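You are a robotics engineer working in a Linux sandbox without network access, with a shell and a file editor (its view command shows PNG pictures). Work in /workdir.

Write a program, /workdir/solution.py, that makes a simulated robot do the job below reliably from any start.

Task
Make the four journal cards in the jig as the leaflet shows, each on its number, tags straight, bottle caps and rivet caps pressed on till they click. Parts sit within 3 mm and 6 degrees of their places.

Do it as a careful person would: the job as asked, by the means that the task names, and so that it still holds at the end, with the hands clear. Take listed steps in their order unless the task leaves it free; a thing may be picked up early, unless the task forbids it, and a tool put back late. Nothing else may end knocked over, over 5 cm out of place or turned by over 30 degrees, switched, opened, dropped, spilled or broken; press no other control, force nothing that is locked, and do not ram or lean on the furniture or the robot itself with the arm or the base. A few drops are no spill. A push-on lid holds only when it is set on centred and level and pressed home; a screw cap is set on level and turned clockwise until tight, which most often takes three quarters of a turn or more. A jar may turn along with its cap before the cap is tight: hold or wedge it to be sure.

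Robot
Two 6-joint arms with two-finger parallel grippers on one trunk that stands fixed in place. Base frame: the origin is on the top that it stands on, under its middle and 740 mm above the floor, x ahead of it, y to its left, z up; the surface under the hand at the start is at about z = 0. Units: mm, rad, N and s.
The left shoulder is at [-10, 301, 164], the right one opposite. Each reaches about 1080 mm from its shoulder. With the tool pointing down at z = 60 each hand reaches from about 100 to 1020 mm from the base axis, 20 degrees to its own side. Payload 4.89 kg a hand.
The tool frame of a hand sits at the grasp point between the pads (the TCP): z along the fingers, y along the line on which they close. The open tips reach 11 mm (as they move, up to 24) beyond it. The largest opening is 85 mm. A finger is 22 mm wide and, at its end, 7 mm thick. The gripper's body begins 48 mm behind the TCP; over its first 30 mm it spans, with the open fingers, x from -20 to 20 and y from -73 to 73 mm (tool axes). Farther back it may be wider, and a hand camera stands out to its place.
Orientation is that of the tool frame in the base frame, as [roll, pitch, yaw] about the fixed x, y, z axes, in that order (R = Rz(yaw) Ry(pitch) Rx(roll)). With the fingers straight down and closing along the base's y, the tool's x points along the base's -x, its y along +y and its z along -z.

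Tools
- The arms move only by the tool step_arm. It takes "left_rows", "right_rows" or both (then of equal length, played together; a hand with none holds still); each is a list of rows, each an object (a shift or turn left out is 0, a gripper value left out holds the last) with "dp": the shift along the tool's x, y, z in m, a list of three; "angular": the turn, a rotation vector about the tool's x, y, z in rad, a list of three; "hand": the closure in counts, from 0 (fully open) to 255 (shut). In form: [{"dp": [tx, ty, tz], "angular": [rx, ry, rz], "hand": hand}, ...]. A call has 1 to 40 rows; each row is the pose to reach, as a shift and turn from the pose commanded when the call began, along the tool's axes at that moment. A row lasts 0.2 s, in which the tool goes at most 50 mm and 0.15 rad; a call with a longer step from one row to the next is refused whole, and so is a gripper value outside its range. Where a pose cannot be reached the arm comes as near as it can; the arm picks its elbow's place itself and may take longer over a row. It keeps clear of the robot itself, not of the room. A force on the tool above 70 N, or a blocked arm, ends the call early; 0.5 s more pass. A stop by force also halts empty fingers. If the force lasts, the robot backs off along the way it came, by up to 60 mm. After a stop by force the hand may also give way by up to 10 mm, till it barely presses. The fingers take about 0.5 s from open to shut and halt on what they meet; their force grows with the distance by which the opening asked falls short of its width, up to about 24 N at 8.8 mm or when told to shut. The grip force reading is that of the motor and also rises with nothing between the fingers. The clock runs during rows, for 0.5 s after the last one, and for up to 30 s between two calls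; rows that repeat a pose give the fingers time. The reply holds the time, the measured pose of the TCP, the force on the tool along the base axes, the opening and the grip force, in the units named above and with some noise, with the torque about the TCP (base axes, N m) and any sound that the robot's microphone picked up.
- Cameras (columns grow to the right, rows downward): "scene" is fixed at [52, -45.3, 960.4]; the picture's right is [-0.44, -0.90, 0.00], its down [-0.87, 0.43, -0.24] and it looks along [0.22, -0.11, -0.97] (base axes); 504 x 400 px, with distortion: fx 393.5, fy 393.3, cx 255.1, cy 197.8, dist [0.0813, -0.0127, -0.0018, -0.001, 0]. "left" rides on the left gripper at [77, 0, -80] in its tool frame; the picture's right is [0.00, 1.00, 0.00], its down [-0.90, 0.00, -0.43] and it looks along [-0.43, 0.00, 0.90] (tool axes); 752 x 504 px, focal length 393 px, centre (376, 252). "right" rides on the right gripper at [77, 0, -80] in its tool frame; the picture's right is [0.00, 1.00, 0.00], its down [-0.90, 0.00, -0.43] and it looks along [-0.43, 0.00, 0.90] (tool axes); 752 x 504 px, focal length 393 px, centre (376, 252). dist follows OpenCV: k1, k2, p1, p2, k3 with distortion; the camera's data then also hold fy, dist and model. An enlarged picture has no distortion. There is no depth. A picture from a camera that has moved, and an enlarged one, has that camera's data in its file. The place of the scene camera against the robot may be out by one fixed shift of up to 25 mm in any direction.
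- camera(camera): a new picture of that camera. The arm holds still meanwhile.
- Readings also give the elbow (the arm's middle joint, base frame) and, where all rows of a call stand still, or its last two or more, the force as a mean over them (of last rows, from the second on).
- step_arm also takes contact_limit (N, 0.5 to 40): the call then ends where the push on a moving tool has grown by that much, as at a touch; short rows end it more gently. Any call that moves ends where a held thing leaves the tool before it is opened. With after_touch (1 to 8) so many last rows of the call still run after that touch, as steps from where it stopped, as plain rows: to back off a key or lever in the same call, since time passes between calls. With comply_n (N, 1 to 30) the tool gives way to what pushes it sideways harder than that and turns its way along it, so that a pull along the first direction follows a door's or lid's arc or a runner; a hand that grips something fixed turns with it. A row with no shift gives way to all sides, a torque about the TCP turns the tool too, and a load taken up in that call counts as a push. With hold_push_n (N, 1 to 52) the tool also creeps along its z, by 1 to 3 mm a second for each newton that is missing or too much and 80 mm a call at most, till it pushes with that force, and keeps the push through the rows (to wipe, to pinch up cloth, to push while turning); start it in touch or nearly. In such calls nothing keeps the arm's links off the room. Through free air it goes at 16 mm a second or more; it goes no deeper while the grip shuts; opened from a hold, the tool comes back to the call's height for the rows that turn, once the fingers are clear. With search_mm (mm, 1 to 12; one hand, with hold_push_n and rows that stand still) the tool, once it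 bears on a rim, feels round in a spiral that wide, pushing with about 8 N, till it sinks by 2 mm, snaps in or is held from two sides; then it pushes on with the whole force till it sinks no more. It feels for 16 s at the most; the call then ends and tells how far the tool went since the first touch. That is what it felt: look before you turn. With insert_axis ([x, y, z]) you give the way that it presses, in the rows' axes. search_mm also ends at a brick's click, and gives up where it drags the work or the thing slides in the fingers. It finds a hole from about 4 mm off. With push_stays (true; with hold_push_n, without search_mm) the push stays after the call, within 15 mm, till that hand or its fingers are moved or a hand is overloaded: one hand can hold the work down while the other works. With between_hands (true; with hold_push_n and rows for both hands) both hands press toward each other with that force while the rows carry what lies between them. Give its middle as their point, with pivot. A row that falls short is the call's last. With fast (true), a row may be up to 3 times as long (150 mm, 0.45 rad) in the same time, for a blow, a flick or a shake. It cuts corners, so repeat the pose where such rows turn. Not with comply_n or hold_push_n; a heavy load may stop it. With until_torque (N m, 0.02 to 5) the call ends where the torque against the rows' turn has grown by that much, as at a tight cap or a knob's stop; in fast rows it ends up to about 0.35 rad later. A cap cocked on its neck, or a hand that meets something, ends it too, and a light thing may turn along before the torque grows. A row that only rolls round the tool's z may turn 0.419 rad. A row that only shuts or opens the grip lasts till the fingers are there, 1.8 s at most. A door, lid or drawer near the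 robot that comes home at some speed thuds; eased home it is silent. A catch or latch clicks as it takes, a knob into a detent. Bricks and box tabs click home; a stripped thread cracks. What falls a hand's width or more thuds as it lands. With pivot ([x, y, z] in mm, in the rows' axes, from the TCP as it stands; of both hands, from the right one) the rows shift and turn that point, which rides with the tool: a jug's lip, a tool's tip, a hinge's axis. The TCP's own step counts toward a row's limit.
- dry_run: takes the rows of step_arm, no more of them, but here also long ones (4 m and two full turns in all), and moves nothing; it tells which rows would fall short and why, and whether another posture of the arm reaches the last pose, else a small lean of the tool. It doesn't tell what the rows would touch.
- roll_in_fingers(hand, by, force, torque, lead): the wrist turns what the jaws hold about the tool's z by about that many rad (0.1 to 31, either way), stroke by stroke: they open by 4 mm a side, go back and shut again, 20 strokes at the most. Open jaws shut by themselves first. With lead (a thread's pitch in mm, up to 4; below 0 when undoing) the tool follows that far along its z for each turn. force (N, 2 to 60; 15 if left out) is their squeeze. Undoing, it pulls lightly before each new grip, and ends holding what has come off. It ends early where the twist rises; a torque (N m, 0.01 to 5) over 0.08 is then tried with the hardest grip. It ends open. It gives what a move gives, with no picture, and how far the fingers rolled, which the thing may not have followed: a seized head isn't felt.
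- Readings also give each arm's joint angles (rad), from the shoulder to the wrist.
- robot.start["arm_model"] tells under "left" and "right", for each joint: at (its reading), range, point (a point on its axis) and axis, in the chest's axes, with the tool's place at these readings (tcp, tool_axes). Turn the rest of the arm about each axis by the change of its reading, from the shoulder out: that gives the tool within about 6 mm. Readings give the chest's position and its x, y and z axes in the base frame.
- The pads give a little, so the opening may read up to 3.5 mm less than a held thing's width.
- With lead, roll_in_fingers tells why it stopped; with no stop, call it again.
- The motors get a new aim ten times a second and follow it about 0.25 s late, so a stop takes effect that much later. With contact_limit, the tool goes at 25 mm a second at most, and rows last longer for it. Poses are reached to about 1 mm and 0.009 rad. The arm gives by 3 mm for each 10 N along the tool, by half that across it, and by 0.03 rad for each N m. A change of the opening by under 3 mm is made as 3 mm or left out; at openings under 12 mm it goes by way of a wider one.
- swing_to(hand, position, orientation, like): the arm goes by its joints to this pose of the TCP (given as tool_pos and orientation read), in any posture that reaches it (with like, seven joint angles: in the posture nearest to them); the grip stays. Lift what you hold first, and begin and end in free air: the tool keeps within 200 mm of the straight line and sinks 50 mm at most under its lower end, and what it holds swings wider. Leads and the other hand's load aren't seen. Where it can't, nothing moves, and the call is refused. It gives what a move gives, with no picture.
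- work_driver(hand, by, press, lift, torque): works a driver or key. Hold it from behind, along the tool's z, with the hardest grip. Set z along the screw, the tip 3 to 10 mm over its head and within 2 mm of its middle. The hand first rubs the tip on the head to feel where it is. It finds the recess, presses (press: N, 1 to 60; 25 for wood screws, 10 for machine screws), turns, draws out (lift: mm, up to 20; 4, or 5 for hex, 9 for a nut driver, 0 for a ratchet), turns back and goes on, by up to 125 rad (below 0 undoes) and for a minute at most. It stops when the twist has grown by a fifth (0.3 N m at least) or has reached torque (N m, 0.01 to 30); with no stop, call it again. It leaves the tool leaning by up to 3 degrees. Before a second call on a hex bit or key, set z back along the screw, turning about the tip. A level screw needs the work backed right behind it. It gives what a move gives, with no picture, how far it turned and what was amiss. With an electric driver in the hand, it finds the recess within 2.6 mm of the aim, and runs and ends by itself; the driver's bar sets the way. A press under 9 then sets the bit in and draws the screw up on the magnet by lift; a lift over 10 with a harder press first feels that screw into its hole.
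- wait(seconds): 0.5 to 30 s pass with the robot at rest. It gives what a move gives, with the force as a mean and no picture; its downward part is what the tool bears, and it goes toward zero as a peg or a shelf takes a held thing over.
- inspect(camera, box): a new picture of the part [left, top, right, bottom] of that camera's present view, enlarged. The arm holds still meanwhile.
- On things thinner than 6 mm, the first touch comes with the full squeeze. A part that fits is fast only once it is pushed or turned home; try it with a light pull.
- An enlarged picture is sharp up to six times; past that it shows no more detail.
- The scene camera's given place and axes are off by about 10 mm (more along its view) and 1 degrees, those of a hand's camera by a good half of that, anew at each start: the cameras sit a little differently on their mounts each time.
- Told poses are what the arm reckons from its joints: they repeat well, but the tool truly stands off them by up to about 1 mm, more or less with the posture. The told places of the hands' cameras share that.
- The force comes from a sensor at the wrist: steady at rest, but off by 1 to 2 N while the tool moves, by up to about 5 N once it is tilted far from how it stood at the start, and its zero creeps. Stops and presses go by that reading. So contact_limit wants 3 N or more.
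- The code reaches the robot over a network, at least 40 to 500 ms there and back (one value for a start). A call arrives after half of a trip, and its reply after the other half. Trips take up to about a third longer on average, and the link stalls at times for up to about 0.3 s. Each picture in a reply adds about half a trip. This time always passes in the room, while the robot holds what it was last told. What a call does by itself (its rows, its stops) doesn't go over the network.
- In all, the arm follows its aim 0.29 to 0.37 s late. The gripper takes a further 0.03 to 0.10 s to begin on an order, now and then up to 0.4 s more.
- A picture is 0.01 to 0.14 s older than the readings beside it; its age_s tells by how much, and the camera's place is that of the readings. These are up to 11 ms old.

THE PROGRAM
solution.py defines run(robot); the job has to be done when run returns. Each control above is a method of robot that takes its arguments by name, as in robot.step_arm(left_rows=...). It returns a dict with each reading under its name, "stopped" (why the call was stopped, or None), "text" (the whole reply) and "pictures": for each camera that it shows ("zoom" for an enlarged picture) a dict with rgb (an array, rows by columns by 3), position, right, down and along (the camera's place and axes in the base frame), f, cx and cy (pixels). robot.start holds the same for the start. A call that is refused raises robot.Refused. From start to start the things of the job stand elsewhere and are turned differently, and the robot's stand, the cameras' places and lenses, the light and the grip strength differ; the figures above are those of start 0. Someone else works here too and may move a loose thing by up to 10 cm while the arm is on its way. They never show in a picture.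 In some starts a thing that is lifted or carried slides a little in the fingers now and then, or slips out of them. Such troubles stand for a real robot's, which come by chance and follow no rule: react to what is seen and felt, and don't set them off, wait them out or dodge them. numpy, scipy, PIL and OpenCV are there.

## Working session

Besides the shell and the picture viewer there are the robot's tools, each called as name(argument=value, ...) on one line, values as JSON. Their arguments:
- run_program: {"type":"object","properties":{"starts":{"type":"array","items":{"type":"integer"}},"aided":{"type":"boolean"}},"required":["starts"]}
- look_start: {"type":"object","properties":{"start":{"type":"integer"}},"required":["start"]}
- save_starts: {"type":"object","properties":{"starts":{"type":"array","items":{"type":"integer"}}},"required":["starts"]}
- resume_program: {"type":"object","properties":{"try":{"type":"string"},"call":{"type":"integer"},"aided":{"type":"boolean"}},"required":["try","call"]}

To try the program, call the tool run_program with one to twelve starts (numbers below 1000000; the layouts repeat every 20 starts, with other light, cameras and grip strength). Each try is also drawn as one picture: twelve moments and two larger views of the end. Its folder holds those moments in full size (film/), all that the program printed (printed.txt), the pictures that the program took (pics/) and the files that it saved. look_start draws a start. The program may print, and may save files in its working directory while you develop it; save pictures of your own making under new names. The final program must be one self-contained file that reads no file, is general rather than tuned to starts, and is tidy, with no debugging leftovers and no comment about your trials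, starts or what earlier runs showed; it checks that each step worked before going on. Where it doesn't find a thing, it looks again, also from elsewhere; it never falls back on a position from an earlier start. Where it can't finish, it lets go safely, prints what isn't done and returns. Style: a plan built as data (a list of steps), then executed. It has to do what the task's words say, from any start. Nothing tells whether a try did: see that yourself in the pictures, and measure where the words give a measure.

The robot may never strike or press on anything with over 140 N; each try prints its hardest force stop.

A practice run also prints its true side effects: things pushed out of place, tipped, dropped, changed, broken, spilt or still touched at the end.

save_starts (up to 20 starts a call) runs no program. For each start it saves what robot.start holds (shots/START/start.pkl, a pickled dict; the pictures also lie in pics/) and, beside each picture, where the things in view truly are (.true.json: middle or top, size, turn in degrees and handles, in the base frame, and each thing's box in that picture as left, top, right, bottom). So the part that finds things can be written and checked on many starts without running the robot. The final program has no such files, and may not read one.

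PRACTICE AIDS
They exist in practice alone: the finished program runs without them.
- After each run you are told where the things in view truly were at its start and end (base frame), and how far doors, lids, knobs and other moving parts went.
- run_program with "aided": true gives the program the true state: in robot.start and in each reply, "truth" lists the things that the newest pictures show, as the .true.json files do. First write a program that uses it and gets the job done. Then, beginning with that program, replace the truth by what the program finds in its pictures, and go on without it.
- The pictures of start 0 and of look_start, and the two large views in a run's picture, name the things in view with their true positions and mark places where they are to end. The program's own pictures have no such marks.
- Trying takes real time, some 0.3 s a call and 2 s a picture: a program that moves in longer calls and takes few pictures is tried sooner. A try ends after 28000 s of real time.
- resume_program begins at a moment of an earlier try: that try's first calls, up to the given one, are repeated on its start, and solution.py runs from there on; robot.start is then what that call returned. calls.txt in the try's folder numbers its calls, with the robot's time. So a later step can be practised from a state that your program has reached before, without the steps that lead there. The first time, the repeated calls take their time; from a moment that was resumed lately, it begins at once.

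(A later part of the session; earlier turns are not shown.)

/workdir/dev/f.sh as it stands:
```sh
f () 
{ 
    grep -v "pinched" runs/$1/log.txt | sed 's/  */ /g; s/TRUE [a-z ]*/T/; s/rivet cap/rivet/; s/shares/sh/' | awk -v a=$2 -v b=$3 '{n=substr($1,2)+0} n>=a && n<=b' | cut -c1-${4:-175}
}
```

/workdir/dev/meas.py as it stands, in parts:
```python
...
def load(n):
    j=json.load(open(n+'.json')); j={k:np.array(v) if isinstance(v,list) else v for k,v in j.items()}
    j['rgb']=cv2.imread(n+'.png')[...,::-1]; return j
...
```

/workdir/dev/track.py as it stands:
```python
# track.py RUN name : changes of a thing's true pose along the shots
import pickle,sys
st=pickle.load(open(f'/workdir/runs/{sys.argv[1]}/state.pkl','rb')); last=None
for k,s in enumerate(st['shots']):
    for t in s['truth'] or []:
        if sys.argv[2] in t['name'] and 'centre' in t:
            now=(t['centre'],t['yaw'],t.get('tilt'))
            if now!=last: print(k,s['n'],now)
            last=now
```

run_program(starts=[120,121,126,128,129,130,131,138,125,137,133,136], aided=true)

```text
start 120: the program ran to its end; ended at 1331 s after 716 calls; force stops 0; side effects: none; picture: runs/037_start120/film.png
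truly, at the start (base frame, mm): number eight card middle [284.0, 146.0, 23.0], turned -83.0 degrees; yellow daisy middle [316.0, -337.0, 19.0], turned -90.0 degrees; wish tag middle [353.0, 143.0, 19.0], turned -83.0 degrees; number five card middle [198.0, 136.0, 23.0], turned -83.0 degrees; white daisy middle [452.0, -337.0, 19.0], turned -90.0 degrees; wish tag middle [363.0, 54.0, 19.0], turned -83.0 degrees; number three card middle [297.0, 35.0, 23.0], turned -83.0 degrees; orange daisy middle [248.0, -337.0, 19.0], turned -90.0 degrees; wish tag middle [402.0, 149.0, 19.0], turned -83.0 degrees; number nine card middle [211.0, 25.0, 23.0], turned -83.0 degrees; pink daisy middle [384.0, -337.0, 19.0], turned -90.0 degrees; wish tag middle [413.0, 60.0, 19.0], turned -83.0 degrees; navy bottle cap middle [248.0, -403.0, 19.0], turned -90.0 degrees; brass rivet cap middle [285.0, -440.0, 14.0], turned -152.0 degrees; navy bottle cap middle [316.0, -403.0, 19.0], turned -90.0 degrees; brass rivet cap middle [290.0, -507.0, 5.0], turned -166.0 degrees
truly, at the end (base frame, mm): number eight card middle [381.0, -104.0, 26.0], turned -90.0 degrees; yellow daisy middle [382.0, -84.0, 25.0], turned -90.0 degrees; wish tag middle [275.0, -127.0, 25.0], turned -89.0 degrees; number five card middle [382.0, -214.0, 26.0], turned -90.0 degrees; white daisy middle [382.0, -194.0, 25.0], turned -90.0 degrees; wish tag middle [366.0, -127.0, 25.0], turned -90.0 degrees; number three card middle [289.0, -104.0, 26.0], turned -90.0 degrees; orange daisy middle [289.0, -83.0, 25.0], turned -89.0 degrees; wish tag middle [275.0, -237.0, 25.0], turned -90.0 degrees; number nine card middle [289.0, -214.0, 26.0], turned -90.0 degrees; pink daisy middle [289.0, -193.0, 25.0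], turned -91.0 degrees; wish tag middle [366.0, -236.0, 25.0], turned -91.0 degrees; navy bottle cap middle [289.0, -84.0, 30.0], turned -90.0 degrees; brass rivet cap middle [274.0, -115.0, 31.0], turned 106.0 degrees; navy bottle cap middle [382.0, -194.0, 30.0], turned -91.0 degrees; brass rivet cap middle [274.0, -225.0, 31.0], turned -106.0 degrees
All four cards are made.
troubles 19 real 1151

start 121: the program ran to its end; ended at 1803 s after 838 calls; force stops 0; side effects: none; picture: runs/037_start121/film.png
truly, at the start (base frame, mm): number eight card middle [340.0, 145.0, 23.0], turned -85.0 degrees; yellow daisy middle [248.0, -324.0, 19.0], turned -95.0 degrees; wish tag middle [408.0, 140.0, 19.0], turned -85.0 degrees; number five card middle [254.0, 137.0, 23.0], turned -85.0 degrees; white daisy middle [383.0, -335.0, 19.0], turned -95.0 degrees; wish tag middle [416.0, 50.0, 19.0], turned -85.0 degrees; number three card middle [350.0, 33.0, 23.0], turned -85.0 degrees; orange daisy middle [180.0, -318.0, 19.0], turned -95.0 degrees; wish tag middle [458.0, 145.0, 19.0], turned -85.0 degrees; number nine card middle [264.0, 25.0, 23.0], turned -85.0 degrees; pink daisy middle [316.0, -329.0, 19.0], turned -95.0 degrees; wish tag middle [466.0, 55.0, 19.0], turned -85.0 degrees; navy bottle cap middle [175.0, -384.0, 19.0], turned -95.0 degrees; brass rivet cap middle [528.0, -420.0, 5.0], turned 73.0 degrees; navy bottle cap middle [242.0, -389.0, 19.0], turned -95.0 degrees; brass rivet cap middle [119.0, -160.0, 5.0], turned 22.0 degrees
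truly, at the end (base frame, mm): number eight card middle [381.0, -105.0, 26.0], turned -90.0 degrees; yellow daisy middle [382.0, -85.0, 25.0], turned -90.0 degrees; wish tag middle [274.0, -128.0, 25.0], turned -92.0 degrees; number five card middle [381.0, -214.0, 26.0], turned -90.0 degrees; white daisy middle [381.0, -195.0, 25.0], turned -91.0 degrees; wish tag middle [366.0, -128.0, 25.0], turned -90.0 degrees; number three card middle [289.0, -105.0, 26.0], turned -90.0 degrees; orange daisy middle [220.0, -238.0, 10.0], turned -91.0 degrees; wish tag middle [273.0, -237.0, 25.0], turned -90.0 degrees; number nine card middle [289.0, -214.0, 26.0], turned -90.0 degrees; pink daisy middle [289.0, -194.0, 25.0], turned -90.0 degrees; wish tag middle [367.0, -237.0, 25.0], turned -91.0 degrees; navy bottle cap middle [174.0, -384.0, 19.0], turned -95.0 degrees; brass rivet cap middle [275.0, -116.0, 31.0], turned 57.0 degrees; navy bottle cap middle [289.0, -194.0, 30.0], turned -90.0 degrees; brass rivet cap middle [366.0, -225.0, 31.0], turned -52.0 degrees
Not done: daisy on card 3 (the daisy cannot be found).
Not done: bottle cap on card 3 (the daisy under it is missing).
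Not done: rivet cap on card 9 (the rivet cap cannot be found).
troubles 30 real 1855

start 126: the program ran to its end; ended at 1932 s after 820 calls; force stops 0; side effects: none; picture: runs/037_start126/film.png
truly, at the start (base frame, mm): number eight card middle [222.0, 143.0, 23.0], turned -90.0 degrees; yellow daisy middle [241.0, -340.0, 19.0], turned -86.0 degrees; wish tag middle [290.0, 133.0, 19.0], turned -90.0 degrees; number five card middle [136.0, 143.0, 23.0], turned -90.0 degrees; white daisy middle [377.0, -330.0, 19.0], turned -86.0 degrees; wish tag middle [290.0, 43.0, 19.0], turned -90.0 degrees; number three card middle [223.0, 31.0, 23.0], turned -90.0 degrees; orange daisy middle [173.0, -345.0, 19.0], turned -86.0 degrees; wish tag middle [340.0, 133.0, 19.0], turned -90.0 degrees; number nine card middle [137.0, 31.0, 23.0], turned -90.0 degrees; pink daisy middle [309.0, -335.0, 19.0], turned -86.0 degrees; wish tag middle [340.0, 43.0, 19.0], turned -90.0 degrees; navy bottle cap middle [178.0, -411.0, 19.0], turned -86.0 degrees; brass rivet cap middle [206.0, -250.0, 5.0], turned -172.0 degrees; navy bottle cap middle [246.0, -406.0, 19.0], turned -86.0 degrees; brass rivet cap middle [473.0, -190.0, 5.0], turned -113.0 degrees
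truly, at the end (base frame, mm): number eight card middle [381.0, -105.0, 26.0], turned -90.0 degrees; yellow daisy middle [382.0, -85.0, 25.0], turned -90.0 degrees; wish tag middle [275.0, -128.0, 25.0], turned -90.0 degrees; number five card middle [381.0, -214.0, 26.0], turned -90.0 degrees; white daisy middle [382.0, -195.0, 25.0], turned -90.0 degrees; wish tag middle [366.0, -237.0, 25.0], turned -90.0 degrees; number three card middle [290.0, -105.0, 26.0], turned -90.0 degrees; orange daisy middle [290.0, -85.0, 25.0], turned -90.0 degrees; wish tag middle [275.0, -238.0, 25.0], turned -90.0 degrees; number nine card middle [290.0, -215.0, 26.0], turned -90.0 degrees; pink daisy middle [289.0, -195.0, 25.0], turned -90.0 degrees; wish tag middle [366.0, -128.0, 25.0], turned -91.0 degrees; navy bottle cap middle [290.0, -195.0, 30.0], turned -88.0 degrees; brass rivet cap middle [366.0, -225.0, 31.0], turned 94.0 degrees; navy bottle cap middle [290.0, -85.0, 30.0], turned 148.0 degrees; brass rivet cap middle [366.0, -116.0, 31.0], turned 155.0 degrees
All four cards are made.
troubles 32 real 2308

start 128: the program ran to its end; ended at 1703 s after 698 calls; force stops 0; side effects: none; picture: runs/037_start128/film.png
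truly, at the start (base frame, mm): number eight card middle [314.0, -144.0, 23.0], turned -94.0 degrees; yellow daisy middle [235.0, -652.0, 19.0], turned -96.0 degrees; wish tag middle [381.0, -160.0, 19.0], turned -94.0 degrees; number five card middle [228.0, -138.0, 23.0], turned -94.0 degrees; white daisy middle [370.0, -667.0, 19.0], turned -96.0 degrees; wish tag middle [374.0, -250.0, 19.0], turned -94.0 degrees; number three card middle [306.0, -256.0, 23.0], turned -94.0 degrees; orange daisy middle [167.0, -645.0, 19.0], turned -96.0 degrees; wish tag middle [431.0, -164.0, 19.0], turned -94.0 degrees; number nine card middle [220.0, -250.0, 23.0], turned -94.0 degrees; pink daisy middle [302.0, -660.0, 19.0], turned -96.0 degrees; wish tag middle [424.0, -254.0, 19.0], turned -94.0 degrees; navy bottle cap middle [160.0, -711.0, 19.0], turned -96.0 degrees; brass rivet cap middle [212.0, -425.0, 5.0], turned -17.0 degrees; navy bottle cap middle [227.0, -718.0, 19.0], turned -96.0 degrees; brass rivet cap middle [442.0, -665.0, 5.0], turned -108.0 degrees
truly, at the end (base frame, mm): number eight card middle [381.0, -404.0, 26.0], turned -90.0 degrees; yellow daisy middle [381.0, -384.0, 25.0], turned -90.0 degrees; wish tag middle [366.0, -537.0, 25.0], turned -91.0 degrees; number five card middle [381.0, -514.0, 26.0], turned -90.0 degrees; white daisy middle [382.0, -495.0, 25.0], turned -90.0 degrees; wish tag middle [389.0, -328.0, 15.0], turned -84.0 degrees; number three card middle [290.0, -404.0, 26.0], turned -90.0 degrees; orange daisy middle [290.0, -384.0, 25.0], turned -91.0 degrees; wish tag middle [274.0, -427.0, 25.0], turned -90.0 degrees; number nine card middle [289.0, -514.0, 26.0], turned -90.0 degrees; pink daisy middle [290.0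, -494.0, 25.0], turned -90.0 degrees; wish tag middle [367.0, -427.0, 25.0], turned -89.0 degrees; navy bottle cap middle [290.0, -384.0, 30.0], turned -90.0 degrees; brass rivet cap middle [275.0, -415.0, 31.0], turned 17.0 degrees; navy bottle cap middle [381.0, -494.0, 30.0], turned -89.0 degrees; brass rivet cap middle [442.0, -665.0, 5.0], turned -108.0 degrees
Not done: bottle cap on card 9 (the bottle cap cannot be found).
Not done: tag on card 9 (the tag cannot be found).
Not done: rivet cap on card 9 (the tag under it is missing).
troubles 15 real 2111

start 129: the program ran to its end; ended at 1428 s after 744 calls; force stops 0; side effects: none; picture: runs/037_start129/film.png
truly, at the start (base frame, mm): number eight card middle [365.0, -59.0, 23.0], turned -94.0 degrees; yellow daisy middle [335.0, -565.0, 19.0], turned -90.0 degrees; wish tag middle [432.0, -74.0, 19.0], turned -94.0 degrees; number five card middle [280.0, -52.0, 23.0], turned -94.0 degrees; white daisy middle [471.0, -564.0, 19.0], turned -90.0 degrees; wish tag middle [426.0, -164.0, 19.0], turned -94.0 degrees; number three card middle [357.0, -170.0, 23.0], turned -94.0 degrees; orange daisy middle [267.0, -566.0, 19.0], turned -90.0 degrees; wish tag middle [482.0, -78.0, 19.0], turned -94.0 degrees; number nine card middle [271.0, -164.0, 23.0], turned -94.0 degrees; pink daisy middle [403.0, -565.0, 19.0], turned -90.0 degrees; wish tag middle [476.0, -168.0, 19.0], turned -94.0 degrees; navy bottle cap middle [267.0, -632.0, 19.0], turned -90.0 degrees; brass rivet cap middle [567.0, -673.0, 5.0], turned -81.0 degrees; navy bottle cap middle [335.0, -631.0, 19.0], turned -90.0 degrees; brass rivet cap middle [308.0, -670.0, 14.0], turned 58.0 degrees
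truly, at the end (base frame, mm): number eight card middle [382.0, -304.0, 26.0], turned -90.0 degrees; yellow daisy middle [382.0, -284.0, 25.0], turned -91.0 degrees; wish tag middle [274.0, -328.0, 25.0], turned -90.0 degrees; number five card middle [382.0, -415.0, 26.0], turned -90.0 degrees; white daisy middle [382.0, -395.0, 25.0], turned -90.0 degrees; wish tag middle [366.0, -326.0, 25.0], turned -90.0 degrees; number three card middle [290.0, -305.0, 26.0], turned -90.0 degrees; orange daisy middle [290.0, -285.0, 25.0], turned -91.0 degrees; wish tag middle [275.0, -438.0, 25.0], turned -88.0 degrees; number nine card middle [290.0, -415.0, 26.0], turned -90.0 degrees; pink daisy middle [290.0, -395.0, 25.0], turned -90.0 degrees; wish tag middle [367.0, -437.0, 25.0], turned -90.0 degrees; navy bottle cap middle [290.0, -285.0, 30.0], turned -91.0 degrees; brass rivet cap middle [275.0, -426.0, 31.0], turned -165.0 degrees; navy bottle cap middle [382.0, -395.0, 30.0], turned -179.0 degrees; brass rivet cap middle [367.0, -426.0, 31.0], turned -70.0 degrees
Not done: bottle cap on card 9 (the bottle cap cannot be found).
troubles 25 real 1242

start 130: the program ran to its end; ended at 2403 s after 998 calls; force stops 0; side effects: none; picture: runs/037_start130/film.png
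truly, at the start (base frame, mm): number eight card middle [337.0, -139.0, 23.0], turned -91.0 degrees; yellow daisy middle [316.0, -637.0, 19.0], turned -90.0 degrees; wish tag middle [405.0, -152.0, 19.0], turned -91.0 degrees; number five card middle [251.0, -138.0, 23.0], turned -91.0 degrees; white daisy middle [452.0, -637.0, 19.0], turned -90.0 degrees; wish tag middle [403.0, -242.0, 19.0], turned -91.0 degrees; number three card middle [334.0, -251.0, 23.0], turned -91.0 degrees; orange daisy middle [248.0, -637.0, 19.0], turned -90.0 degrees; wish tag middle [455.0, -153.0, 19.0], turned -91.0 degrees; number nine card middle [249.0, -250.0, 23.0], turned -91.0 degrees; pink daisy middle [384.0, -637.0, 19.0], turned -90.0 degrees; wish tag middle [453.0, -243.0, 19.0], turned -91.0 degrees; navy bottle cap middle [248.0, -703.0, 19.0], turned -90.0 degrees; brass rivet cap middle [495.0, -532.0, 5.0], turned 148.0 degrees; navy bottle cap middle [316.0, -703.0, 19.0], turned -90.0 degrees; brass rivet cap middle [423.0, -769.0, 14.0], turned 41.0 degrees
truly, at the end (base frame, mm): number eight card middle [381.0, -405.0, 26.0], turned -90.0 degrees; yellow daisy middle [382.0, -385.0, 25.0], turned -90.0 degrees; wish tag middle [274.0, -427.0, 25.0], turned -90.0 degrees; number five card middle [382.0, -514.0, 26.0], turned -90.0 degrees; white daisy middle [381.0, -494.0, 25.0], turned 0.0 degrees; wish tag middle [366.0, -428.0, 25.0], turned -90.0 degrees; number three card middle [289.0, -405.0, 26.0], turned -90.0 degrees; orange daisy middle [290.0, -385.0, 25.0], turned -90.0 degrees; wish tag middle [274.0, -538.0, 25.0], turned -90.0 degrees; number nine card middle [289.0, -514.0, 26.0], turned -90.0 degrees; pink daisy middle [289.0,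 -495.0, 25.0], turned -90.0 degrees; wish tag middle [366.0, -538.0, 25.0], turned -92.0 degrees; navy bottle cap middle [286.0, -459.0, 21.0], turned 31.0 degrees; brass rivet cap middle [366.0, -416.0, 31.0], turned 50.0 degrees; navy bottle cap middle [382.0, -494.0, 30.0], turned -90.0 degrees; brass rivet cap middle [367.0, -525.0, 31.0], turned -20.0 degrees
Not done: bottle cap on card 9 (neither hand can get at the bottle cap).
troubles 45 real 2324

start 131: the program ran to its end; ended at 2408 s after 866 calls; force stops 0; side effects: none; picture: runs/037_start131/film.png
truly, at the start (base frame, mm): number eight card middle [355.0, -151.0, 23.0], turned -88.0 degrees; yellow daisy middle [316.0, -637.0, 19.0], turned -90.0 degrees; wish tag middle [423.0, -160.0, 19.0], turned -88.0 degrees; number five card middle [269.0, -154.0, 23.0], turned -88.0 degrees; white daisy middle [452.0, -637.0, 19.0], turned -90.0 degrees; wish tag middle [426.0, -250.0, 19.0], turned -88.0 degrees; number three card middle [359.0, -263.0, 23.0], turned -88.0 degrees; orange daisy middle [248.0, -637.0, 19.0], turned -90.0 degrees; wish tag middle [473.0, -159.0, 19.0], turned -88.0 degrees; number nine card middle [273.0, -266.0, 23.0], turned -88.0 degrees; pink daisy middle [384.0, -637.0, 19.0], turned -90.0 degrees; wish tag middle [476.0, -249.0, 19.0], turned -88.0 degrees; navy bottle cap middle [248.0, -703.0, 19.0], turned -90.0 degrees; brass rivet cap middle [465.0, -583.0, 5.0], turned 103.0 degrees; navy bottle cap middle [316.0, -703.0, 19.0], turned -90.0 degrees; brass rivet cap middle [173.0, -717.0, 5.0], turned -175.0 degrees
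truly, at the end (base frame, mm): number eight card middle [381.0, -405.0, 26.0], turned -90.0 degrees; yellow daisy middle [382.0, -385.0, 25.0], turned -90.0 degrees; wish tag middle [366.0, -538.0, 25.0], turned -91.0 degrees; number five card middle [381.0, -514.0, 26.0], turned -90.0 degrees; wish tag middle [369.0, -428.0, 25.0], turned -77.0 degrees; number three card middle [289.0, -405.0, 26.0], turned -90.0 degrees; orange daisy middle [290.0, -384.0, 25.0], turned -90.0 degrees; wish tag middle [275.0, -428.0, 25.0], turned -90.0 degrees; number nine card middle [289.0, -515.0, 26.0], turned -90.0 degrees; pink daisy middle [289.0, -495.0, 25.0], turned -89.0 degrees; wish tag middle [428.0, -397.0, 9.0], turned -90.0 degrees; navy bottle cap middle [289.0, -385.0, 30.0], turned -90.0 degrees; brass rivet cap middle [173.0, -717.0, 5.0], turned -175.0 degrees; navy bottle cap middle [381.0, -385.0, 30.0], turned -178.0 degrees; brass rivet cap middle [366.0, -416.0, 31.0], turned 52.0 degrees; navy bottle cap middle [289.0, -495.0, 30.0], turned -89.0 degrees
budget exceeded
troubles 23 real 3004

start 138: the program ran to its end; ended at 1401 s after 725 calls; force stops 0; side effects: none; picture: runs/037_start138/film.png
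truly, at the start (base frame, mm): number eight card middle [368.0, 151.0, 23.0], turned -92.0 degrees; yellow daisy middle [316.0, -337.0, 19.0], turned -90.0 degrees; wish tag middle [436.0, 137.0, 19.0], turned -92.0 degrees; number five card middle [282.0, 153.0, 23.0], turned -92.0 degrees; white daisy middle [452.0, -337.0, 19.0], turned -90.0 degrees; wish tag middle [433.0, 47.0, 19.0], turned -92.0 degrees; number three card middle [364.0, 39.0, 23.0], turned -92.0 degrees; orange daisy middle [248.0, -337.0, 19.0], turned -90.0 degrees; wish tag middle [486.0, 136.0, 19.0], turned -92.0 degrees; number nine card middle [278.0, 41.0, 23.0], turned -92.0 degrees; pink daisy middle [384.0, -337.0, 19.0], turned -90.0 degrees; wish tag middle [483.0, 46.0, 19.0], turned -92.0 degrees; navy bottle cap middle [248.0, -403.0, 19.0], turned -90.0 degrees; brass rivet cap middle [285.0, -454.0, 14.0], turned 28.0 degrees; navy bottle cap middle [316.0, -403.0, 19.0], turned -90.0 degrees; brass rivet cap middle [454.0, -507.0, 5.0], turned 173.0 degrees
truly, at the end (base frame, mm): number eight card middle [382.0, -104.0, 26.0], turned -90.0 degrees; yellow daisy middle [382.0, -84.0, 25.0], turned -150.0 degrees; wish tag middle [275.0, -128.0, 25.0], turned -89.0 degrees; number five card middle [382.0, -214.0, 26.0], turned -90.0 degrees; white daisy middle [382.0, -194.0, 25.0], turned -90.0 degrees; wish tag middle [366.0, -127.0, 25.0], turned -90.0 degrees; number three card middle [290.0, -105.0, 26.0], turned -90.0 degrees; orange daisy middle [290.0, -85.0, 25.0], turned -90.0 degrees; wish tag middle [275.0, -238.0, 25.0], turned -90.0 degrees; number nine card middle [289.0, -215.0, 26.0], turned -90.0 degrees; pink daisy middle [290.0, -194.0, 25.0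], turned -90.0 degrees; wish tag middle [366.0, -237.0, 25.0], turned -91.0 degrees; navy bottle cap middle [290.0, -85.0, 30.0], turned -90.0 degrees; brass rivet cap middle [275.0, -116.0, 31.0], turned -49.0 degrees; navy bottle cap middle [382.0, -194.0, 30.0], turned -180.0 degrees; brass rivet cap middle [275.0, -226.0, 31.0], turned -61.0 degrees
All four cards are made.
troubles 22 real 1051

start 125: the program ran to its end; ended at 2629 s after 843 calls; force stops 0; side effects: none; picture: runs/037_start125/film.png
truly, at the start (base frame, mm): number eight card middle [312.0, -45.0, 23.0], turned -96.0 degrees; yellow daisy middle [325.0, -563.0, 19.0], turned -85.0 degrees; wish tag middle [378.0, -63.0, 19.0], turned -96.0 degrees; white daisy middle [460.0, -551.0, 19.0], turned -85.0 degrees; wish tag middle [369.0, -153.0, 19.0], turned -96.0 degrees; number three card middle [301.0, -157.0, 23.0], turned -96.0 degrees; orange daisy middle [257.0, -569.0, 19.0], turned -85.0 degrees; wish tag middle [428.0, -68.0, 19.0], turned -96.0 degrees; pink daisy middle [392.0, -557.0, 19.0], turned -85.0 degrees; wish tag middle [419.0, -158.0, 19.0], turned -96.0 degrees; navy bottle cap middle [263.0, -635.0, 19.0], turned -85.0 degrees; brass rivet cap middle [420.0, -671.0, 14.0], turned -95.0 degrees; navy bottle cap middle [330.0, -629.0, 19.0], turned -85.0 degrees; brass rivet cap middle [147.0, -638.0, 5.0], turned -38.0 degrees; navy bottle cap middle [398.0, -623.0, 19.0], turned -85.0 degrees; brass rivet cap middle [371.0, -693.0, 14.0], turned 171.0 degrees
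truly, at the end (base frame, mm): number eight card middle [381.0, -304.0, 26.0], turned -90.0 degrees; yellow daisy middle [382.0, -283.0, 25.0], turned -90.0 degrees; wish tag middle [275.0, -328.0, 24.0], turned -89.0 degrees; number five card middle [381.0, -414.0, 26.0], turned -90.0 degrees; white daisy middle [382.0, -394.0, 25.0], turned -90.0 degrees; wish tag middle [366.0, -327.0, 25.0], turned -90.0 degrees; number three card middle [289.0, -304.0, 25.0], turned -90.0 degrees; orange daisy middle [289.0, -285.0, 24.0], turned -90.0 degrees; wish tag middle [296.0, -361.0, 20.0], turned -90.0 degrees; number nine card middle [289.0, -414.0, 26.0], turned -90.0 degrees; pink daisy middle [289.0, -394.0, 25.0], turned -90.0 degrees; wish tag middle [366.0, -437.0, 25.0], turned -90.0 degrees; navy bottle cap middle [289.0, -394.0, 30.0], turned -88.0 degrees; brass rivet cap middle [366.0, -425.0, 31.0], turned 178.0 degrees; navy bottle cap middle [289.0, -284.0, 30.0], turned -90.0 degrees; brass rivet cap middle [274.0, -315.0, 31.0], turned 83.0 degrees
budget exceeded
troubles 30 real 3009

start 137: the program ran to its end; ended at 1151 s after 624 calls; force stops 0; side effects: none; picture: runs/037_start137/film.png
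truly, at the start (base frame, mm): number eight card middle [342.0, 156.0, 23.0], turned -91.0 degrees; yellow daisy middle [316.0, -337.0, 19.0], turned -90.0 degrees; wish tag middle [409.0, 144.0, 19.0], turned -91.0 degrees; number five card middle [256.0, 157.0, 23.0], turned -91.0 degrees; white daisy middle [452.0, -337.0, 19.0], turned -90.0 degrees; wish tag middle [408.0, 54.0, 19.0], turned -91.0 degrees; number three card middle [340.0, 44.0, 23.0], turned -91.0 degrees; orange daisy middle [248.0, -337.0, 19.0], turned -90.0 degrees; wish tag middle [459.0, 143.0, 19.0], turned -91.0 degrees; number nine card middle [254.0, 45.0, 23.0], turned -91.0 degrees; pink daisy middle [384.0, -337.0, 19.0], turned -90.0 degrees; wish tag middle [458.0, 53.0, 19.0], turned -91.0 degrees; navy bottle cap middle [248.0, -403.0, 19.0], turned -90.0 degrees; brass rivet cap middle [463.0, -218.0, 5.0], turned 99.0 degrees; navy bottle cap middle [316.0, -403.0, 19.0], turned -90.0 degrees; brass rivet cap middle [191.0, -171.0, 5.0], turned -12.0 degrees
truly, at the end (base frame, mm): number eight card middle [381.0, -104.0, 26.0], turned -90.0 degrees; yellow daisy middle [381.0, -84.0, 25.0], turned -90.0 degrees; wish tag middle [275.0, -128.0, 25.0], turned -90.0 degrees; number five card middle [382.0, -215.0, 26.0], turned -90.0 degrees; white daisy middle [381.0, -195.0, 25.0], turned -90.0 degrees; wish tag middle [365.0, -126.0, 25.0], turned -91.0 degrees; number three card middle [290.0, -104.0, 26.0], turned -90.0 degrees; orange daisy middle [290.0, -84.0, 25.0], turned -90.0 degrees; wish tag middle [274.0, -237.0, 25.0], turned -90.0 degrees; number nine card middle [289.0, -215.0, 26.0], turned -90.0 degrees; pink daisy middle [289.0, -194.0, 25.0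], turned -91.0 degrees; wish tag middle [367.0, -238.0, 25.0], turned -89.0 degrees; navy bottle cap middle [289.0, -84.0, 30.0], turned -90.0 degrees; brass rivet cap middle [366.0, -115.0, 31.0], turned 8.0 degrees; navy bottle cap middle [382.0, -195.0, 30.0], turned -90.0 degrees; brass rivet cap middle [367.0, -226.0, 31.0], turned -101.0 degrees
All four cards are made.
troubles 5 real 970

start 133: the program ran to its end; ended at 1608 s after 701 calls; force stops 0; side effects: none; picture: runs/037_start133/film.png
truly, at the start (base frame, mm): number eight card middle [343.0, -154.0, 23.0], turned -96.0 degrees; yellow daisy middle [276.0, -631.0, 19.0], turned -89.0 degrees; wish tag middle [410.0, -172.0, 19.0], turned -96.0 degrees; number five card middle [257.0, -145.0, 23.0], turned -96.0 degrees; white daisy middle [412.0, -627.0, 19.0], turned -89.0 degrees; number three card middle [332.0, -265.0, 23.0], turned -96.0 degrees; orange daisy middle [209.0, -632.0, 19.0], turned -89.0 degrees; wish tag middle [459.0, -177.0, 19.0], turned -96.0 degrees; number nine card middle [246.0, -256.0, 23.0], turned -96.0 degrees; pink daisy middle [344.0, -629.0, 19.0], turned -89.0 degrees; wish tag middle [450.0, -266.0, 19.0], turned -96.0 degrees; navy bottle cap middle [210.0, -698.0, 19.0], turned -89.0 degrees; brass rivet cap middle [411.0, -801.0, 5.0], turned -41.0 degrees; navy bottle cap middle [278.0, -697.0, 19.0], turned -89.0 degrees; brass rivet cap middle [318.0, -747.0, 14.0], turned 31.0 degrees; navy bottle cap middle [346.0, -695.0, 19.0], turned -89.0 degrees
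truly, at the end (base frame, mm): number eight card middle [382.0, -404.0, 26.0], turned -90.0 degrees; yellow daisy middle [381.0, -384.0, 25.0], turned -90.0 degrees; wish tag middle [274.0, -428.0, 25.0], turned -92.0 degrees; number five card middle [382.0, -514.0, 26.0], turned -90.0 degrees; white daisy middle [382.0, -494.0, 25.0], turned -90.0 degrees; wish tag middle [367.0, -427.0, 25.0], turned -90.0 degrees; number three card middle [290.0, -405.0, 26.0], turned -90.0 degrees; orange daisy middle [290.0, -385.0, 25.0], turned -89.0 degrees; wish tag middle [274.0, -538.0, 25.0], turned -90.0 degrees; number nine card middle [290.0, -515.0, 26.0], turned -90.0 degrees; pink daisy middle [290.0, -494.0, 25.0], turned 30.0 degrees; wish tag middle [367.0, -537.0, 25.0], turned -88.0 degrees; navy bottle cap middle [290.0, -495.0, 30.0], turned -87.0 degrees; brass rivet cap middle [367.0, -525.0, 31.0], turned 106.0 degrees; navy bottle cap middle [290.0, -385.0, 30.0], turned -91.0 degrees; brass rivet cap middle [367.0, -415.0, 31.0], turned -58.0 degrees
All four cards are made.
troubles 25 real 1699

start 136: the program ran to its end; ended at 2518 s after 878 calls; force stops 0; side effects: none; picture: runs/037_start136/film.png
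truly, at the start (base frame, mm): number eight card middle [355.0, 161.0, 23.0], turned -93.0 degrees; yellow daisy middle [280.0, -354.0, 19.0], turned -81.0 degrees; wish tag middle [422.0, 146.0, 19.0], turned -93.0 degrees; number five card middle [269.0, 165.0, 23.0], turned -93.0 degrees; white daisy middle [415.0, -333.0, 19.0], turned -81.0 degrees; wish tag middle [417.0, 56.0, 19.0], turned -93.0 degrees; number three card middle [349.0, 49.0, 23.0], turned -93.0 degrees; orange daisy middle [213.0, -364.0, 19.0], turned -81.0 degrees; wish tag middle [472.0, 144.0, 19.0], turned -93.0 degrees; number nine card middle [263.0, 54.0, 23.0], turned -93.0 degrees; pink daisy middle [347.0, -343.0, 19.0], turned -81.0 degrees; wish tag middle [467.0, 54.0, 19.0], turned -93.0 degrees; navy bottle cap middle [223.0, -429.0, 19.0], turned -81.0 degrees; brass rivet cap middle [169.0, -149.0, 5.0], turned -61.0 degrees; navy bottle cap middle [290.0, -419.0, 19.0], turned -81.0 degrees; brass rivet cap middle [492.0, -325.0, 5.0], turned 111.0 degrees
truly, at the end (base frame, mm): number eight card middle [381.0, -104.0, 26.0], turned -90.0 degrees; wish tag middle [428.0, 151.0, 19.0], turned -93.0 degrees; number five card middle [333.0, 93.0, 21.0], turned -98.0 degrees; white daisy middle [415.0, -333.0, 19.0], turned -81.0 degrees; wish tag middle [366.0, -127.0, 25.0], turned -90.0 degrees; number three card middle [289.0, -104.0, 26.0], turned -90.0 degrees; wish tag middle [478.0, 148.0, 19.0], turned -93.0 degrees; number nine card middle [289.0, -215.0, 26.0], turned -90.0 degrees; pink daisy middle [289.0, -195.0, 25.0], turned -90.0 degrees; wish tag middle [464.0, 48.0, 16.0], turned 87.0 degrees; brass rivet cap middle [169.0, -149.0, 5.0], turned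 -61.0 degrees; navy bottle cap middle [289.0, -195.0, 30.0], turned -91.0 degrees; brass rivet cap middle [492.0, -325.0, 5.0], turned 111.0 degrees; brass rivet cap middle [463.0, -206.0, 5.0], turned 78.0 degrees; brass rivet cap middle [495.0, -139.0, 5.0], turned 172.0 degrees; card rest middle [364.0, 109.0, 9.0], turned -93.0 degrees
budget exceeded
troubles 46 real 3044
```

```bash
cd /workdir && python dev/sum.py 037 260
```

```text
037_start120
  104-138 card 3: INJ; drop; [300,19,23]t0
  156-194 daisy on card 8: INJ; drop; [317,-337,19]t0
  395-438 tag on card 5: INJ; drop; [379,-319,15]t22
  461-520 tag on card 9: INJ; drop; [337,-70,14]t0; relay
  576-653 rivet cap on card 3: sits askew in fingers; relay; fingers did not close ; is not where it was
037_start121
  59-97 card 8: drop
  147-169 card 9: INJ; drop; [289,-214,26]t0
  169-209 daisy on card 8: INJ; drop; [294,-284,13]t7
  234-350 daisy on card 3: INJ; drop; [220,-238,10]t27; is not where it was; nosearch; be found; **FAILED daisy on card 3 the daisy cannot be found
  419-None bottle cap on card 3: **FAILED bottle cap on card 3 the daisy under it is missing
  419-448 bottle cap on card 9: INJ; drop; [289,-194,32]t0
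  572-625 rivet cap on card 5: is not where it was; nosearch
  626-736 rivet cap on card 3: INJ; drop; [348,-292,5]t180; relay
  737-802 rivet cap on card 9: nosearch; cannot be found; **FAILED rivet cap on card 9 the rivet cap cannot be found
037_start125
  338-403 tag on card 5: INJ; drop; [404,-318,25]t178; relay
  427-638 tag on card 9: INJ; drop; [292,-337,26]t10; fingers did not close ; neither hand can get a; drag; is not where it was; neither hand can get a; looks different each t; fingers did not close ; **FAILED tag on card 9 the fingers did not close squarely on the tag
  639-724 rivet cap on card 8: INJ; drop; drag; relay
  789-None rivet cap on card 9: **FAILED rivet cap on card 9 the tag under it is missing
  821-843 tag on card 9 review: fingers did not close 
037_start126
  59-95 card 8: INJ; drop; [383,-38,26]t15
  138-173 card 9: INJ; drop; [278,-156,32]t7
  173-212 daisy on card 8: INJ; drop; [376,-330,19]t0
  212-246 daisy on card 5: INJ; drop; [382,-195,25]t0
  246-289 daisy on card 3: relay
  354-399 bottle cap on card 3: INJ; drop; [294,-216,29]t10
  400-426 bottle cap on card 9: left arm did not getit
  470-497 tag on card 3: INJ; drop; [275,-127,25]t0
  497-669 tag on card 9: INJ; drop; [254,-218,19]t140; fingers did not close ; drag; is not where it was; drag; is not where it was; relay
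037_start128
  227-265 bottle cap on card 8: INJ; drop
  266-304 bottle cap on card 5: INJ; drop; nosearch
  331-385 bottle cap on card 9: nosearch; cannot be found; **FAILED bottle cap on card 9 the bottle cap cannot be found
  385-426 tag on card 8: INJ; drop; [389,-328,15]t94; nosearch
  469-521 tag on card 9: nosearch; cannot be found; **FAILED tag on card 9 the tag cannot be found
  606-None rivet cap on card 9: **FAILED rivet cap on card 9 the tag under it is missing
  637-698 tag on card 9 review: nosearch; cannot be found; **FAILED tag on card 9 the tag cannot be found
037_start129
  58-86 card 8: INJ; drop; [381,-304,26]t0
  250-292 bottle cap on card 5: INJ; drop; [351,-495,4]t0
  321-392 bottle cap on card 9: INJ; drop; nosearch; cannot be found; **FAILED bottle cap on card 9 the bottle cap cannot be found
  435-474 tag on card 3: INJ; drop; [364,-161,15]t14
  529-620 rivet cap on card 5: INJ; drop; [313,-507,5]t180; relay
  654-704 rivet cap on card 9: INJ; drop; [555,-665,5]t0
037_start130
  76-148 card 5: drop
  206-249 daisy on card 5: INJ; drop; [427,-611,11]t0
  321-357 bottle cap on card 5: INJ; drop; [381,-495,30]t0
  358-413 bottle cap on card 3: INJ; drop; [288,-461,22]t148; nosearch
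  414-642 bottle cap on card 9: fingers met somethingt; neither hand can get a; fingers did not close ; is not where it was; neither hand can get a; is not where it was; neither hand can get a; **FAILED bottle cap on card 9 neither hand can get at the bottle cap
  642-715 tag on card 8: INJ; drop; [407,-292,11]t180; relay
  759-822 tag on card 9: INJ; drop; [310,-466,27]t2; relay
  921-959 rivet cap on card 9: right arm has no free
037_start131
  59-96 card 8: INJ; drop; [381,-343,29]t5
  195-236 daisy on card 3: INJ; drop; [259,-624,16]t18
  258-303 bottle cap on card 8: INJ; drop
  406-443 tag on card 5: INJ; drop; [415,-415,19]t45; nosearch
  475-616 tag on card 9: drag; is not where it was; drag; is not where it was; nosearch; cannot be found; **FAILED tag on card 9 the tag cannot be found
  616-668 rivet cap on card 8: fingers did not close ; is not where it was
  730-None rivet cap on card 9: **FAILED rivet cap on card 9 the tag under it is missing
  734-738 tag on card 8 review: is not where it was
  738-802 card 8 review: nosearch; cannot be found; **FAILED tag on card 8 the tag cannot be found
037_start133
  80-126 card 5: INJ; drop; [352,-246,29]t17; fingers did not close 
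  221-267 daisy on card 9: INJ; drop; [291,-522,29]t14
  267-299 bottle cap on card 8: INJ; drop
  300-332 bottle cap on card 5: INJ; drop; [382,-494,32]t0
  383-432 tag on card 8: relay
  517-566 rivet cap on card 5: drop
  605-662 rivet cap on card 9: INJ; drop
037_start136
  59-95 card 8: INJ; drop; [381,-12,23]t8
  95-343 card 5: INJ; drop; [318,87,24]t19; fingers did not close ; drag; fingers did not close ; **FAILED card 5 the fingers did not close squarely on the card 5
  344-384 card 3: relay; INJ; drop; [333,93,22]t13; [268,165,23]t0; [255,67,23]t0
  426-None daisy on card 5: **FAILED daisy on card 5 the card under it is missing
  485-None bottle cap on card 5: **FAILED bottle cap on card 5 the card under it is missing
  530-575 tag on card 8: INJ; drop; [394,-124,25]t0
  575-None tag on card 5: **FAILED tag on card 5 the card under it is missing
  575-878 tag on card 3: INJ; drop; [383,14,11]t0; relay; fingers did not close ; is not where it was; relay; drop; is not where it was
037_start137
  135-182 daisy on card 8: INJ; drop; [375,-116,30]t18
  514-587 rivet cap on card 9: fingers met somethingt; relay
037_start138
  138-221 daisy on card 8: INJ; drop; [442,-195,8]t161; fingers did not close ; is not where it was
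  238-269 daisy on card 3: INJ; drop; [290,-85,25]t0
  321-371 bottle cap on card 5: INJ; drop; [338,-361,13]t0
  399-447 bottle cap on card 9: INJ; drop
  513-569 tag on card 9: INJ; drop; [396,-7,11]t0; relay
```

```bash
cd /workdir && . dev/f.sh; grep -m1 survey runs/037_start121/log.txt | cut -c1-200; f 037_start121 572 600 220 | head; python dev/track.py 037_start121 rivet | cut -c1-200 | head -30; echo; f 037_start121 234 275 220 | head -20
```

```text
[59 120s] survey [4, 4, 4, 4, 4] [[527.0, -419.0], [458.0, -128.0], [122.0, -162.0], [226.0, -234.0]]
[572 1074s] == rivet on card 5 
[576 1084s] locate False rivet [ 225.51 -234.48 4. ] yaw -1.2 tilt 0.0 was [ 225.51 -234.48 4. ] sh [0.57, 0.53, 0.52] 567 shots [170, 171] T[119.0, -160.0, 5.0] yaw 22.0 tilt 0
[576 1084s] !! TROUBLE Trouble the rivet is not where it was | gap 85.1 at [ 253.4 -250.3 155.1]
[584 1125s] locate False rivet [ 277.83 -222.01 26. ] yaw 0.6 tilt 0.0 was [ 277.83 -222.01 26. ] sh [0.66, 0.66, 0.64] 946 shots [173, 174] T[119.0, -160.0, 5.0] yaw 22.0 tilt 0
[588 1165s] locate False rivet [ 278.3 -222.36 26. ] yaw 0.2 tilt 0.0 was [ 278.3 -222.36 26. ] sh [0.65, 0.64, 0.63] 951 shots [175, 176] T[119.0, -160.0, 5.0] yaw 22.0 tilt 0
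[592 1197s] search failed
[596 1204s] locate True rivet [ 119.4 -159.59 -0. ] yaw -0.8 tilt 0.0 was [ 122.16 -161.79 4. ] sh [0.94, 0.94, 0.71] 52 shots [179, 180] T[119.0, -160.0, 5.0] yaw 22.0 tilt 0
[596 1204s] choose left cost 4.1 lean 6 cam down yaw 109 depth -0.0 at -1 open 21 grounded direct [ 119.4 -159.59 -0. ] cpu 1.6
[600 1214s] locate True rivet [ 119.29 -159.71 0. ] yaw -0.8 tilt 0.0 was [ 119.4 -159.59 -0. ] sh [0.91, 0.91, 0.81] 52 shots [181, 182] T[119.0, -160.0, 5.0] yaw 22.0 tilt 0
0 6 ([528.0, -420.0, 5.0], 73.0, 0)
0 6 ([119.0, -160.0, 5.0], 22.0, 0)
1 8 ([528.0, -420.0, 5.0], 73.0, 0)
1 8 ([119.0, -160.0, 5.0], 22.0, 0)
2 10 ([528.0, -420.0, 5.0], 73.0, 0)
2 10 ([119.0, -160.0, 5.0], 22.0, 0)
3 12 ([528.0, -420.0, 5.0], 73.0, 0)
3 12 ([119.0, -160.0, 5.0], 22.0, 0)
4 14 ([528.0, -420.0, 5.0], 73.0, 0)
4 14 ([119.0, -160.0, 5.0], 22.0, 0)
5 16 ([528.0, -420.0, 5.0], 73.0, 0)
5 16 ([119.0, -160.0, 5.0], 22.0, 0)
6 18 ([528.0, -420.0, 5.0], 73.0, 0)
6 18 ([119.0, -160.0, 5.0], 22.0, 0)
7 21 ([528.0, -420.0, 5.0], 73.0, 0)
7 21 ([119.0, -160.0, 5.0], 22.0, 0)
8 24 ([528.0, -420.0, 5.0], 73.0, 0)
8 24 ([119.0, -160.0, 5.0], 22.0, 0)
9 26 ([528.0, -420.0, 5.0], 73.0, 0)
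9 26 ([119.0, -160.0, 5.0], 22.0, 0)
10 28 ([528.0, -420.0, 5.0], 73.0, 0)
10 28 ([119.0, -160.0, 5.0], 22.0, 0)
11 30 ([528.0, -420.0, 5.0], 73.0, 0)
11 30 ([119.0, -160.0, 5.0], 22.0, 0)
12 32 ([528.0, -420.0, 5.0], 73.0, 0)
12 32 ([119.0, -160.0, 5.0], 22.0, 0)
13 34 ([528.0, -420.0, 5.0], 73.0, 0)
13 34 ([119.0, -160.0, 5.0], 22.0, 0)
14 36 ([528.0, -420.0, 5.0], 73.0, 0)
14 36 ([119.0, -160.0, 5.0], 22.0, 0)

[234 432s] seated True [ 0.49 -0.31 0. ] yaw -0.9 tilt 0.0 share 0.97 shot 68 T[381.0, -194.0, 25.0] yaw -91.0 tilt 0
[234 432s] == daisy on card 3 
[234 432s] choose left cost 9.6 lean 12 cam down yaw 10 depth -4.0 at -1 open 47 direct [ 181.46 -316.97 17. ] cpu 0.4
[241 446s] locate True daisy orange [ 181.11 -317.2 17. ] yaw -94.8 tilt 0.0 was [ 181.46 -316.97 17. ] sh [0.9, 0.9, 0.9] 3 shots [69, 70] T[180.0, -318.0, 19.0] yaw -95.0 tilt 0
[247 455s] feel 4 False settled [ 0.16 -0.41 0.43] 5 end [ 0.49 -0.38 0.6 ] z 38.2 F [-0.7 -0.8 0.3]
[251 458s] INJECTED drop of daisy orange at [230.0, -218.5, 103.8] 
[251 458s] !! TROUBLE Dropped the daisy orange is not in the fingers | gap 33.3 at [ 230. -218.5 103.8]
[251 458s] !! TROUBLE Dropped the daisy orange is not in the fingers | gap 33.3 at [ 230. -218.5 103.8]
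[251 458s] !! TROUBLE Dropped the daisy orange is not in the fingers | gap 33.3 at [ 230. -218.5 103.8]
[251 458s] !! TROUBLE Dropped the daisy orange is not in the fingers | gap 33.3 at [ 230. -218.5 103.8]
[254 469s] LANDED orange daisy [220.0, -238.0, 10.0] yaw -91.0 tilt 27 [-3.0, 24.0]
[258 478s] locate False daisy orange [ 220.73 -236.35 14. ] yaw -91.0 tilt 27.4 was [ 220.73 -236.35 14. ] sh [0.93, 0.93, 0.93] 132 shots [72, 73] T[220.0, -238.0, 10.0] yaw -91.0 tilt 27
[262 498s] locate True daisy orange [ 221.33 -236.99 8.61] yaw -91.1 tilt 27.0 was [ 220.73 -236.35 14. ] sh [0.94, 0.94, 0.88] 40 shots [74, 75] T[220.0, -238.0, 10.0] yaw -91.0 tilt 27
[262 498s] search found daisy orange [ 221.33 -236.99 8.61] yaw -91.1 tilt 27.0 T[220.0, -238.0, 10.0] yaw -91.0 tilt 27 shot 75
[262 498s] choose left cost 14.6 lean 6 cam down yaw 42 depth -2.0 at -4 open 42 RELAY 0>0 [ 221.33 -236.99 8.61] cpu 1.8
[266 507s] locate False daisy orange [ 221.33 -236.99 8.61] yaw -91.1 tilt 27.0 was [ 221.33 -236.99 8.61] sh [0.88, 0.87, 0.87] 100 shots [76, 77] T[220.0, -238.0, 10.0] yaw -91.0 tilt 27
[266 507s] !! TROUBLE Trouble the daisy orange is not where it was | gap 42.3 at [ 225.2 -242.8 82.6]
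[272 526s] locate True daisy orange [ 221.23 -236.82 8.37] yaw -91.1 tilt 27.0 was [ 223.09 -233.48 14. ] sh [0.94, 0.94, 0.89] 40 shots [79, 80] T[220.0, -238.0, 10.0] yaw -91.0 tilt 27
[272 526s] search found daisy orange [ 221.23 -236.82 8.37] yaw -91.1 tilt 27.0 T[220.0, -238.0, 10.0] yaw -91.0 tilt 27 shot 80
[272 526s] choose left cost 16.0 lean 6 cam down yaw 42 depth -2.0 at -4 open 42 RELAY 0>0 [ 221.23 -236.82 8.37] cpu 1.7
```

```bash
cd /workdir && cat dev/track.py dev/crop.py; . dev/f.sh; f 037_start128 266 304 200 | grep -v "base \|feel" | head -14; echo; f 037_start129 321 345 200 | grep -v "base \|feel" | head -14
```

```text
# track.py RUN name : changes of a thing's true pose along the shots
import pickle,sys
st=pickle.load(open(f'/workdir/runs/{sys.argv[1]}/state.pkl','rb')); last=None
for k,s in enumerate(st['shots']):
    for t in s['truth'] or []:
        if sys.argv[2] in t['name'] and 'centre' in t:
            now=(t['centre'],t['yaw'],t.get('tilt'))
            if now!=last: print(k,s['n'],now)
            last=now
# crop.py RUN:shot:x,y,z:half ...
exec(open('/workdir/dev/off.py').read())
ims=[]
for a in sys.argv[1:]:
    run,k,p,h=a.split(':'); k=int(k); st,hands,shots=loadstate(run,[k]); s=shots[k]; p=np.array(eval(p),float)
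    u,v=s.project(p); r=float(h)/s.pixel_size(p); M=np.array([[200/r,0,200-200/r*u],[0,200/r,200-200/r*v]])
    im=cv2.warpAffine(canvas(s),M,(400,400),flags=cv2.INTER_CUBIC); cv2.putText(im,f'{run[-2:]}:{k}',(8,28),0,0.8,(0,255,255),2); ims.append(im)
sheet(ims,4)
[266 475s] == bottle cap on card 5 
[266 475s] choose right cost -2.3 lean 0 cam down yaw -6 depth -1.8 at 0 open 39 direct [ 295.24 -725.18 15. ] cpu 0.0
[270 480s] locate True bottle cap [ 295.68 -724.72 15. ] yaw -96.3 tilt 0.0 was [ 295.24 -725.18 15. ] sh [0.89, 0.89, 0.88] 331 shots [76, 77] T[227.0, -718.0, 19.0] yaw -96.0 tilt 0
[277 499s] INJECTED drop of bottle cap at [328.1, -536.5, 101.4] 
[277 499s] !! TROUBLE Dropped the bottle cap is not in the fingers | gap 24.4 at [ 328.1 -536.5 101.4]
[277 499s] !! TROUBLE Dropped the bottle cap is not in the fingers | gap 24.4 at [ 328.1 -536.5 101.4]
[277 499s] !! TROUBLE Dropped the bottle cap is not in the fingers | gap 24.4 at [ 328.1 -536.5 101.4]
[277 499s] !! TROUBLE Dropped the bottle cap is not in the fingers | gap 24.4 at [ 328.1 -536.5 101.4]
[284 516s] search failed
[284 516s] choose right cost -2.3 lean 0 cam down yaw 144 depth -1.8 at 0 open 39 direct [ 227.58 -717.76 15. ] cpu 0.0
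[288 523s] locate True bottle cap [ 227.56 -717.42 15. ] yaw -96.3 tilt 0.0 was [ 227.58 -717.76 15. ] sh [0.73, 0.72, 0.71] 13 shots [81, 82] T[227.0, -718.0, 19.0] yaw -96.0 tilt 0
[296 537s] gauge d_tool [-0.49 0.05 -0. ] rot [-1.43 -0.9 0.81] sh [0.81, 0.9, 0.9] shot 84 carried [ 381.43 -493.52 60.2 ] yaw -90.7 tilt 1.7 T[381.0, -494.0, 64.0] yaw -90.0 tilt 2
[301 545s] seated True [-0.72 -0.29 1.3 ] yaw 0.4 tilt 0.0 share 0.81 shot 85 T[381.0, -494.0, 32.0] yaw -89.0 tilt 0
[304 551s] heard snap

[321 532s] == bottle cap on card 9 
[321 532s] choose right cost 3.5 lean 6 cam up yaw -149 depth -1.8 at 2 open 39 direct [ 471.92 -630.24 15. ] cpu 0.2
[328 546s] locate True bottle cap [ 471.61 -630.09 15. ] yaw -89.5 tilt 0.0 was [ 471.92 -630.24 15. ] sh [0.75, 0.72, 0.72] 13 shots [89, 90] T[382.0, -395.0, 30.0] yaw -179.0 tilt 0
[338 559s] INJECTED drop of bottle cap at [343.3, -362.2, 101.4] 
[338 559s] !! TROUBLE Dropped the bottle cap is not in the fingers | gap 24.4 at [ 343.3 -362.2 101.4]
[338 559s] !! TROUBLE Dropped the bottle cap is not in the fingers | gap 24.4 at [ 343.3 -362.2 101.4]
[338 559s] !! TROUBLE Dropped the bottle cap is not in the fingers | gap 24.4 at [ 343.3 -362.2 101.4]
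[338 559s] !! TROUBLE Dropped the bottle cap is not in the fingers | gap 24.4 at [ 343.3 -362.2 101.4]
```

```bash
cd /workdir && python - <<'E'
import cv2,glob,numpy as np
ims=[cv2.imread(sorted(glob.glob(f'runs/037_start{k}/film/*.png'))[-1]) for k in (128,129)]
print([i.shape for i in ims])
cv2.imwrite('tmp/a.png',np.hstack([cv2.resize(i,None,fx=800/i.shape[1],fy=800/i.shape[1],interpolation=cv2.INTER_CUBIC) for i in ims]))
E
python - <<'E'
import pickle
for run,lo,hi in (('037_start128',77,81),('037_start129',90,96)):
    st=pickle.load(open(f'/workdir/runs/{run}/state.pkl','rb'))
    seen={}
    for k,s in enumerate(st['shots']):
        for t in s['truth'] or []:
            if 'bottle' in t['name'] and k>=lo: seen.setdefault((tuple(t['centre']),t.get('tilt')),[]).append(k)
    print(run,{a:(b[0],len(b)) for a,b in seen.items()})
E
```

```text
[(400, 640, 3), (400, 640, 3)]
037_start128 {((160.0, -711.0, 19.0), 0): (77, 11), ((227.0, -718.0, 19.0), 0): (77, 6), ((434.0, -524.0, 90.0), 2): (83, 1), ((381.0, -494.0, 64.0), 2): (84, 1), ((381.0, -494.0, 32.0), 0): (85, 1), ((381.0, -494.0, 30.0), 0): (86, 141), ((357.0, -384.0, 83.0), 2): (88, 1), ((294.0, -384.0, 64.0), 2): (89, 1), ((290.0, -384.0, 32.0), 0): (90, 1), ((290.0, -385.0, 30.0), 0): (91, 94), ((290.0, -384.0, 30.0), 0): (185, 42)}
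037_start129 {((290.0, -285.0, 30.0), 0): (90, 75), ((382.0, -395.0, 30.0), 0): (90, 114), ((289.0, -285.0, 30.0), 0): (136, 40), ((382.0, -394.0, 30.0), 0): (168, 1)}
```

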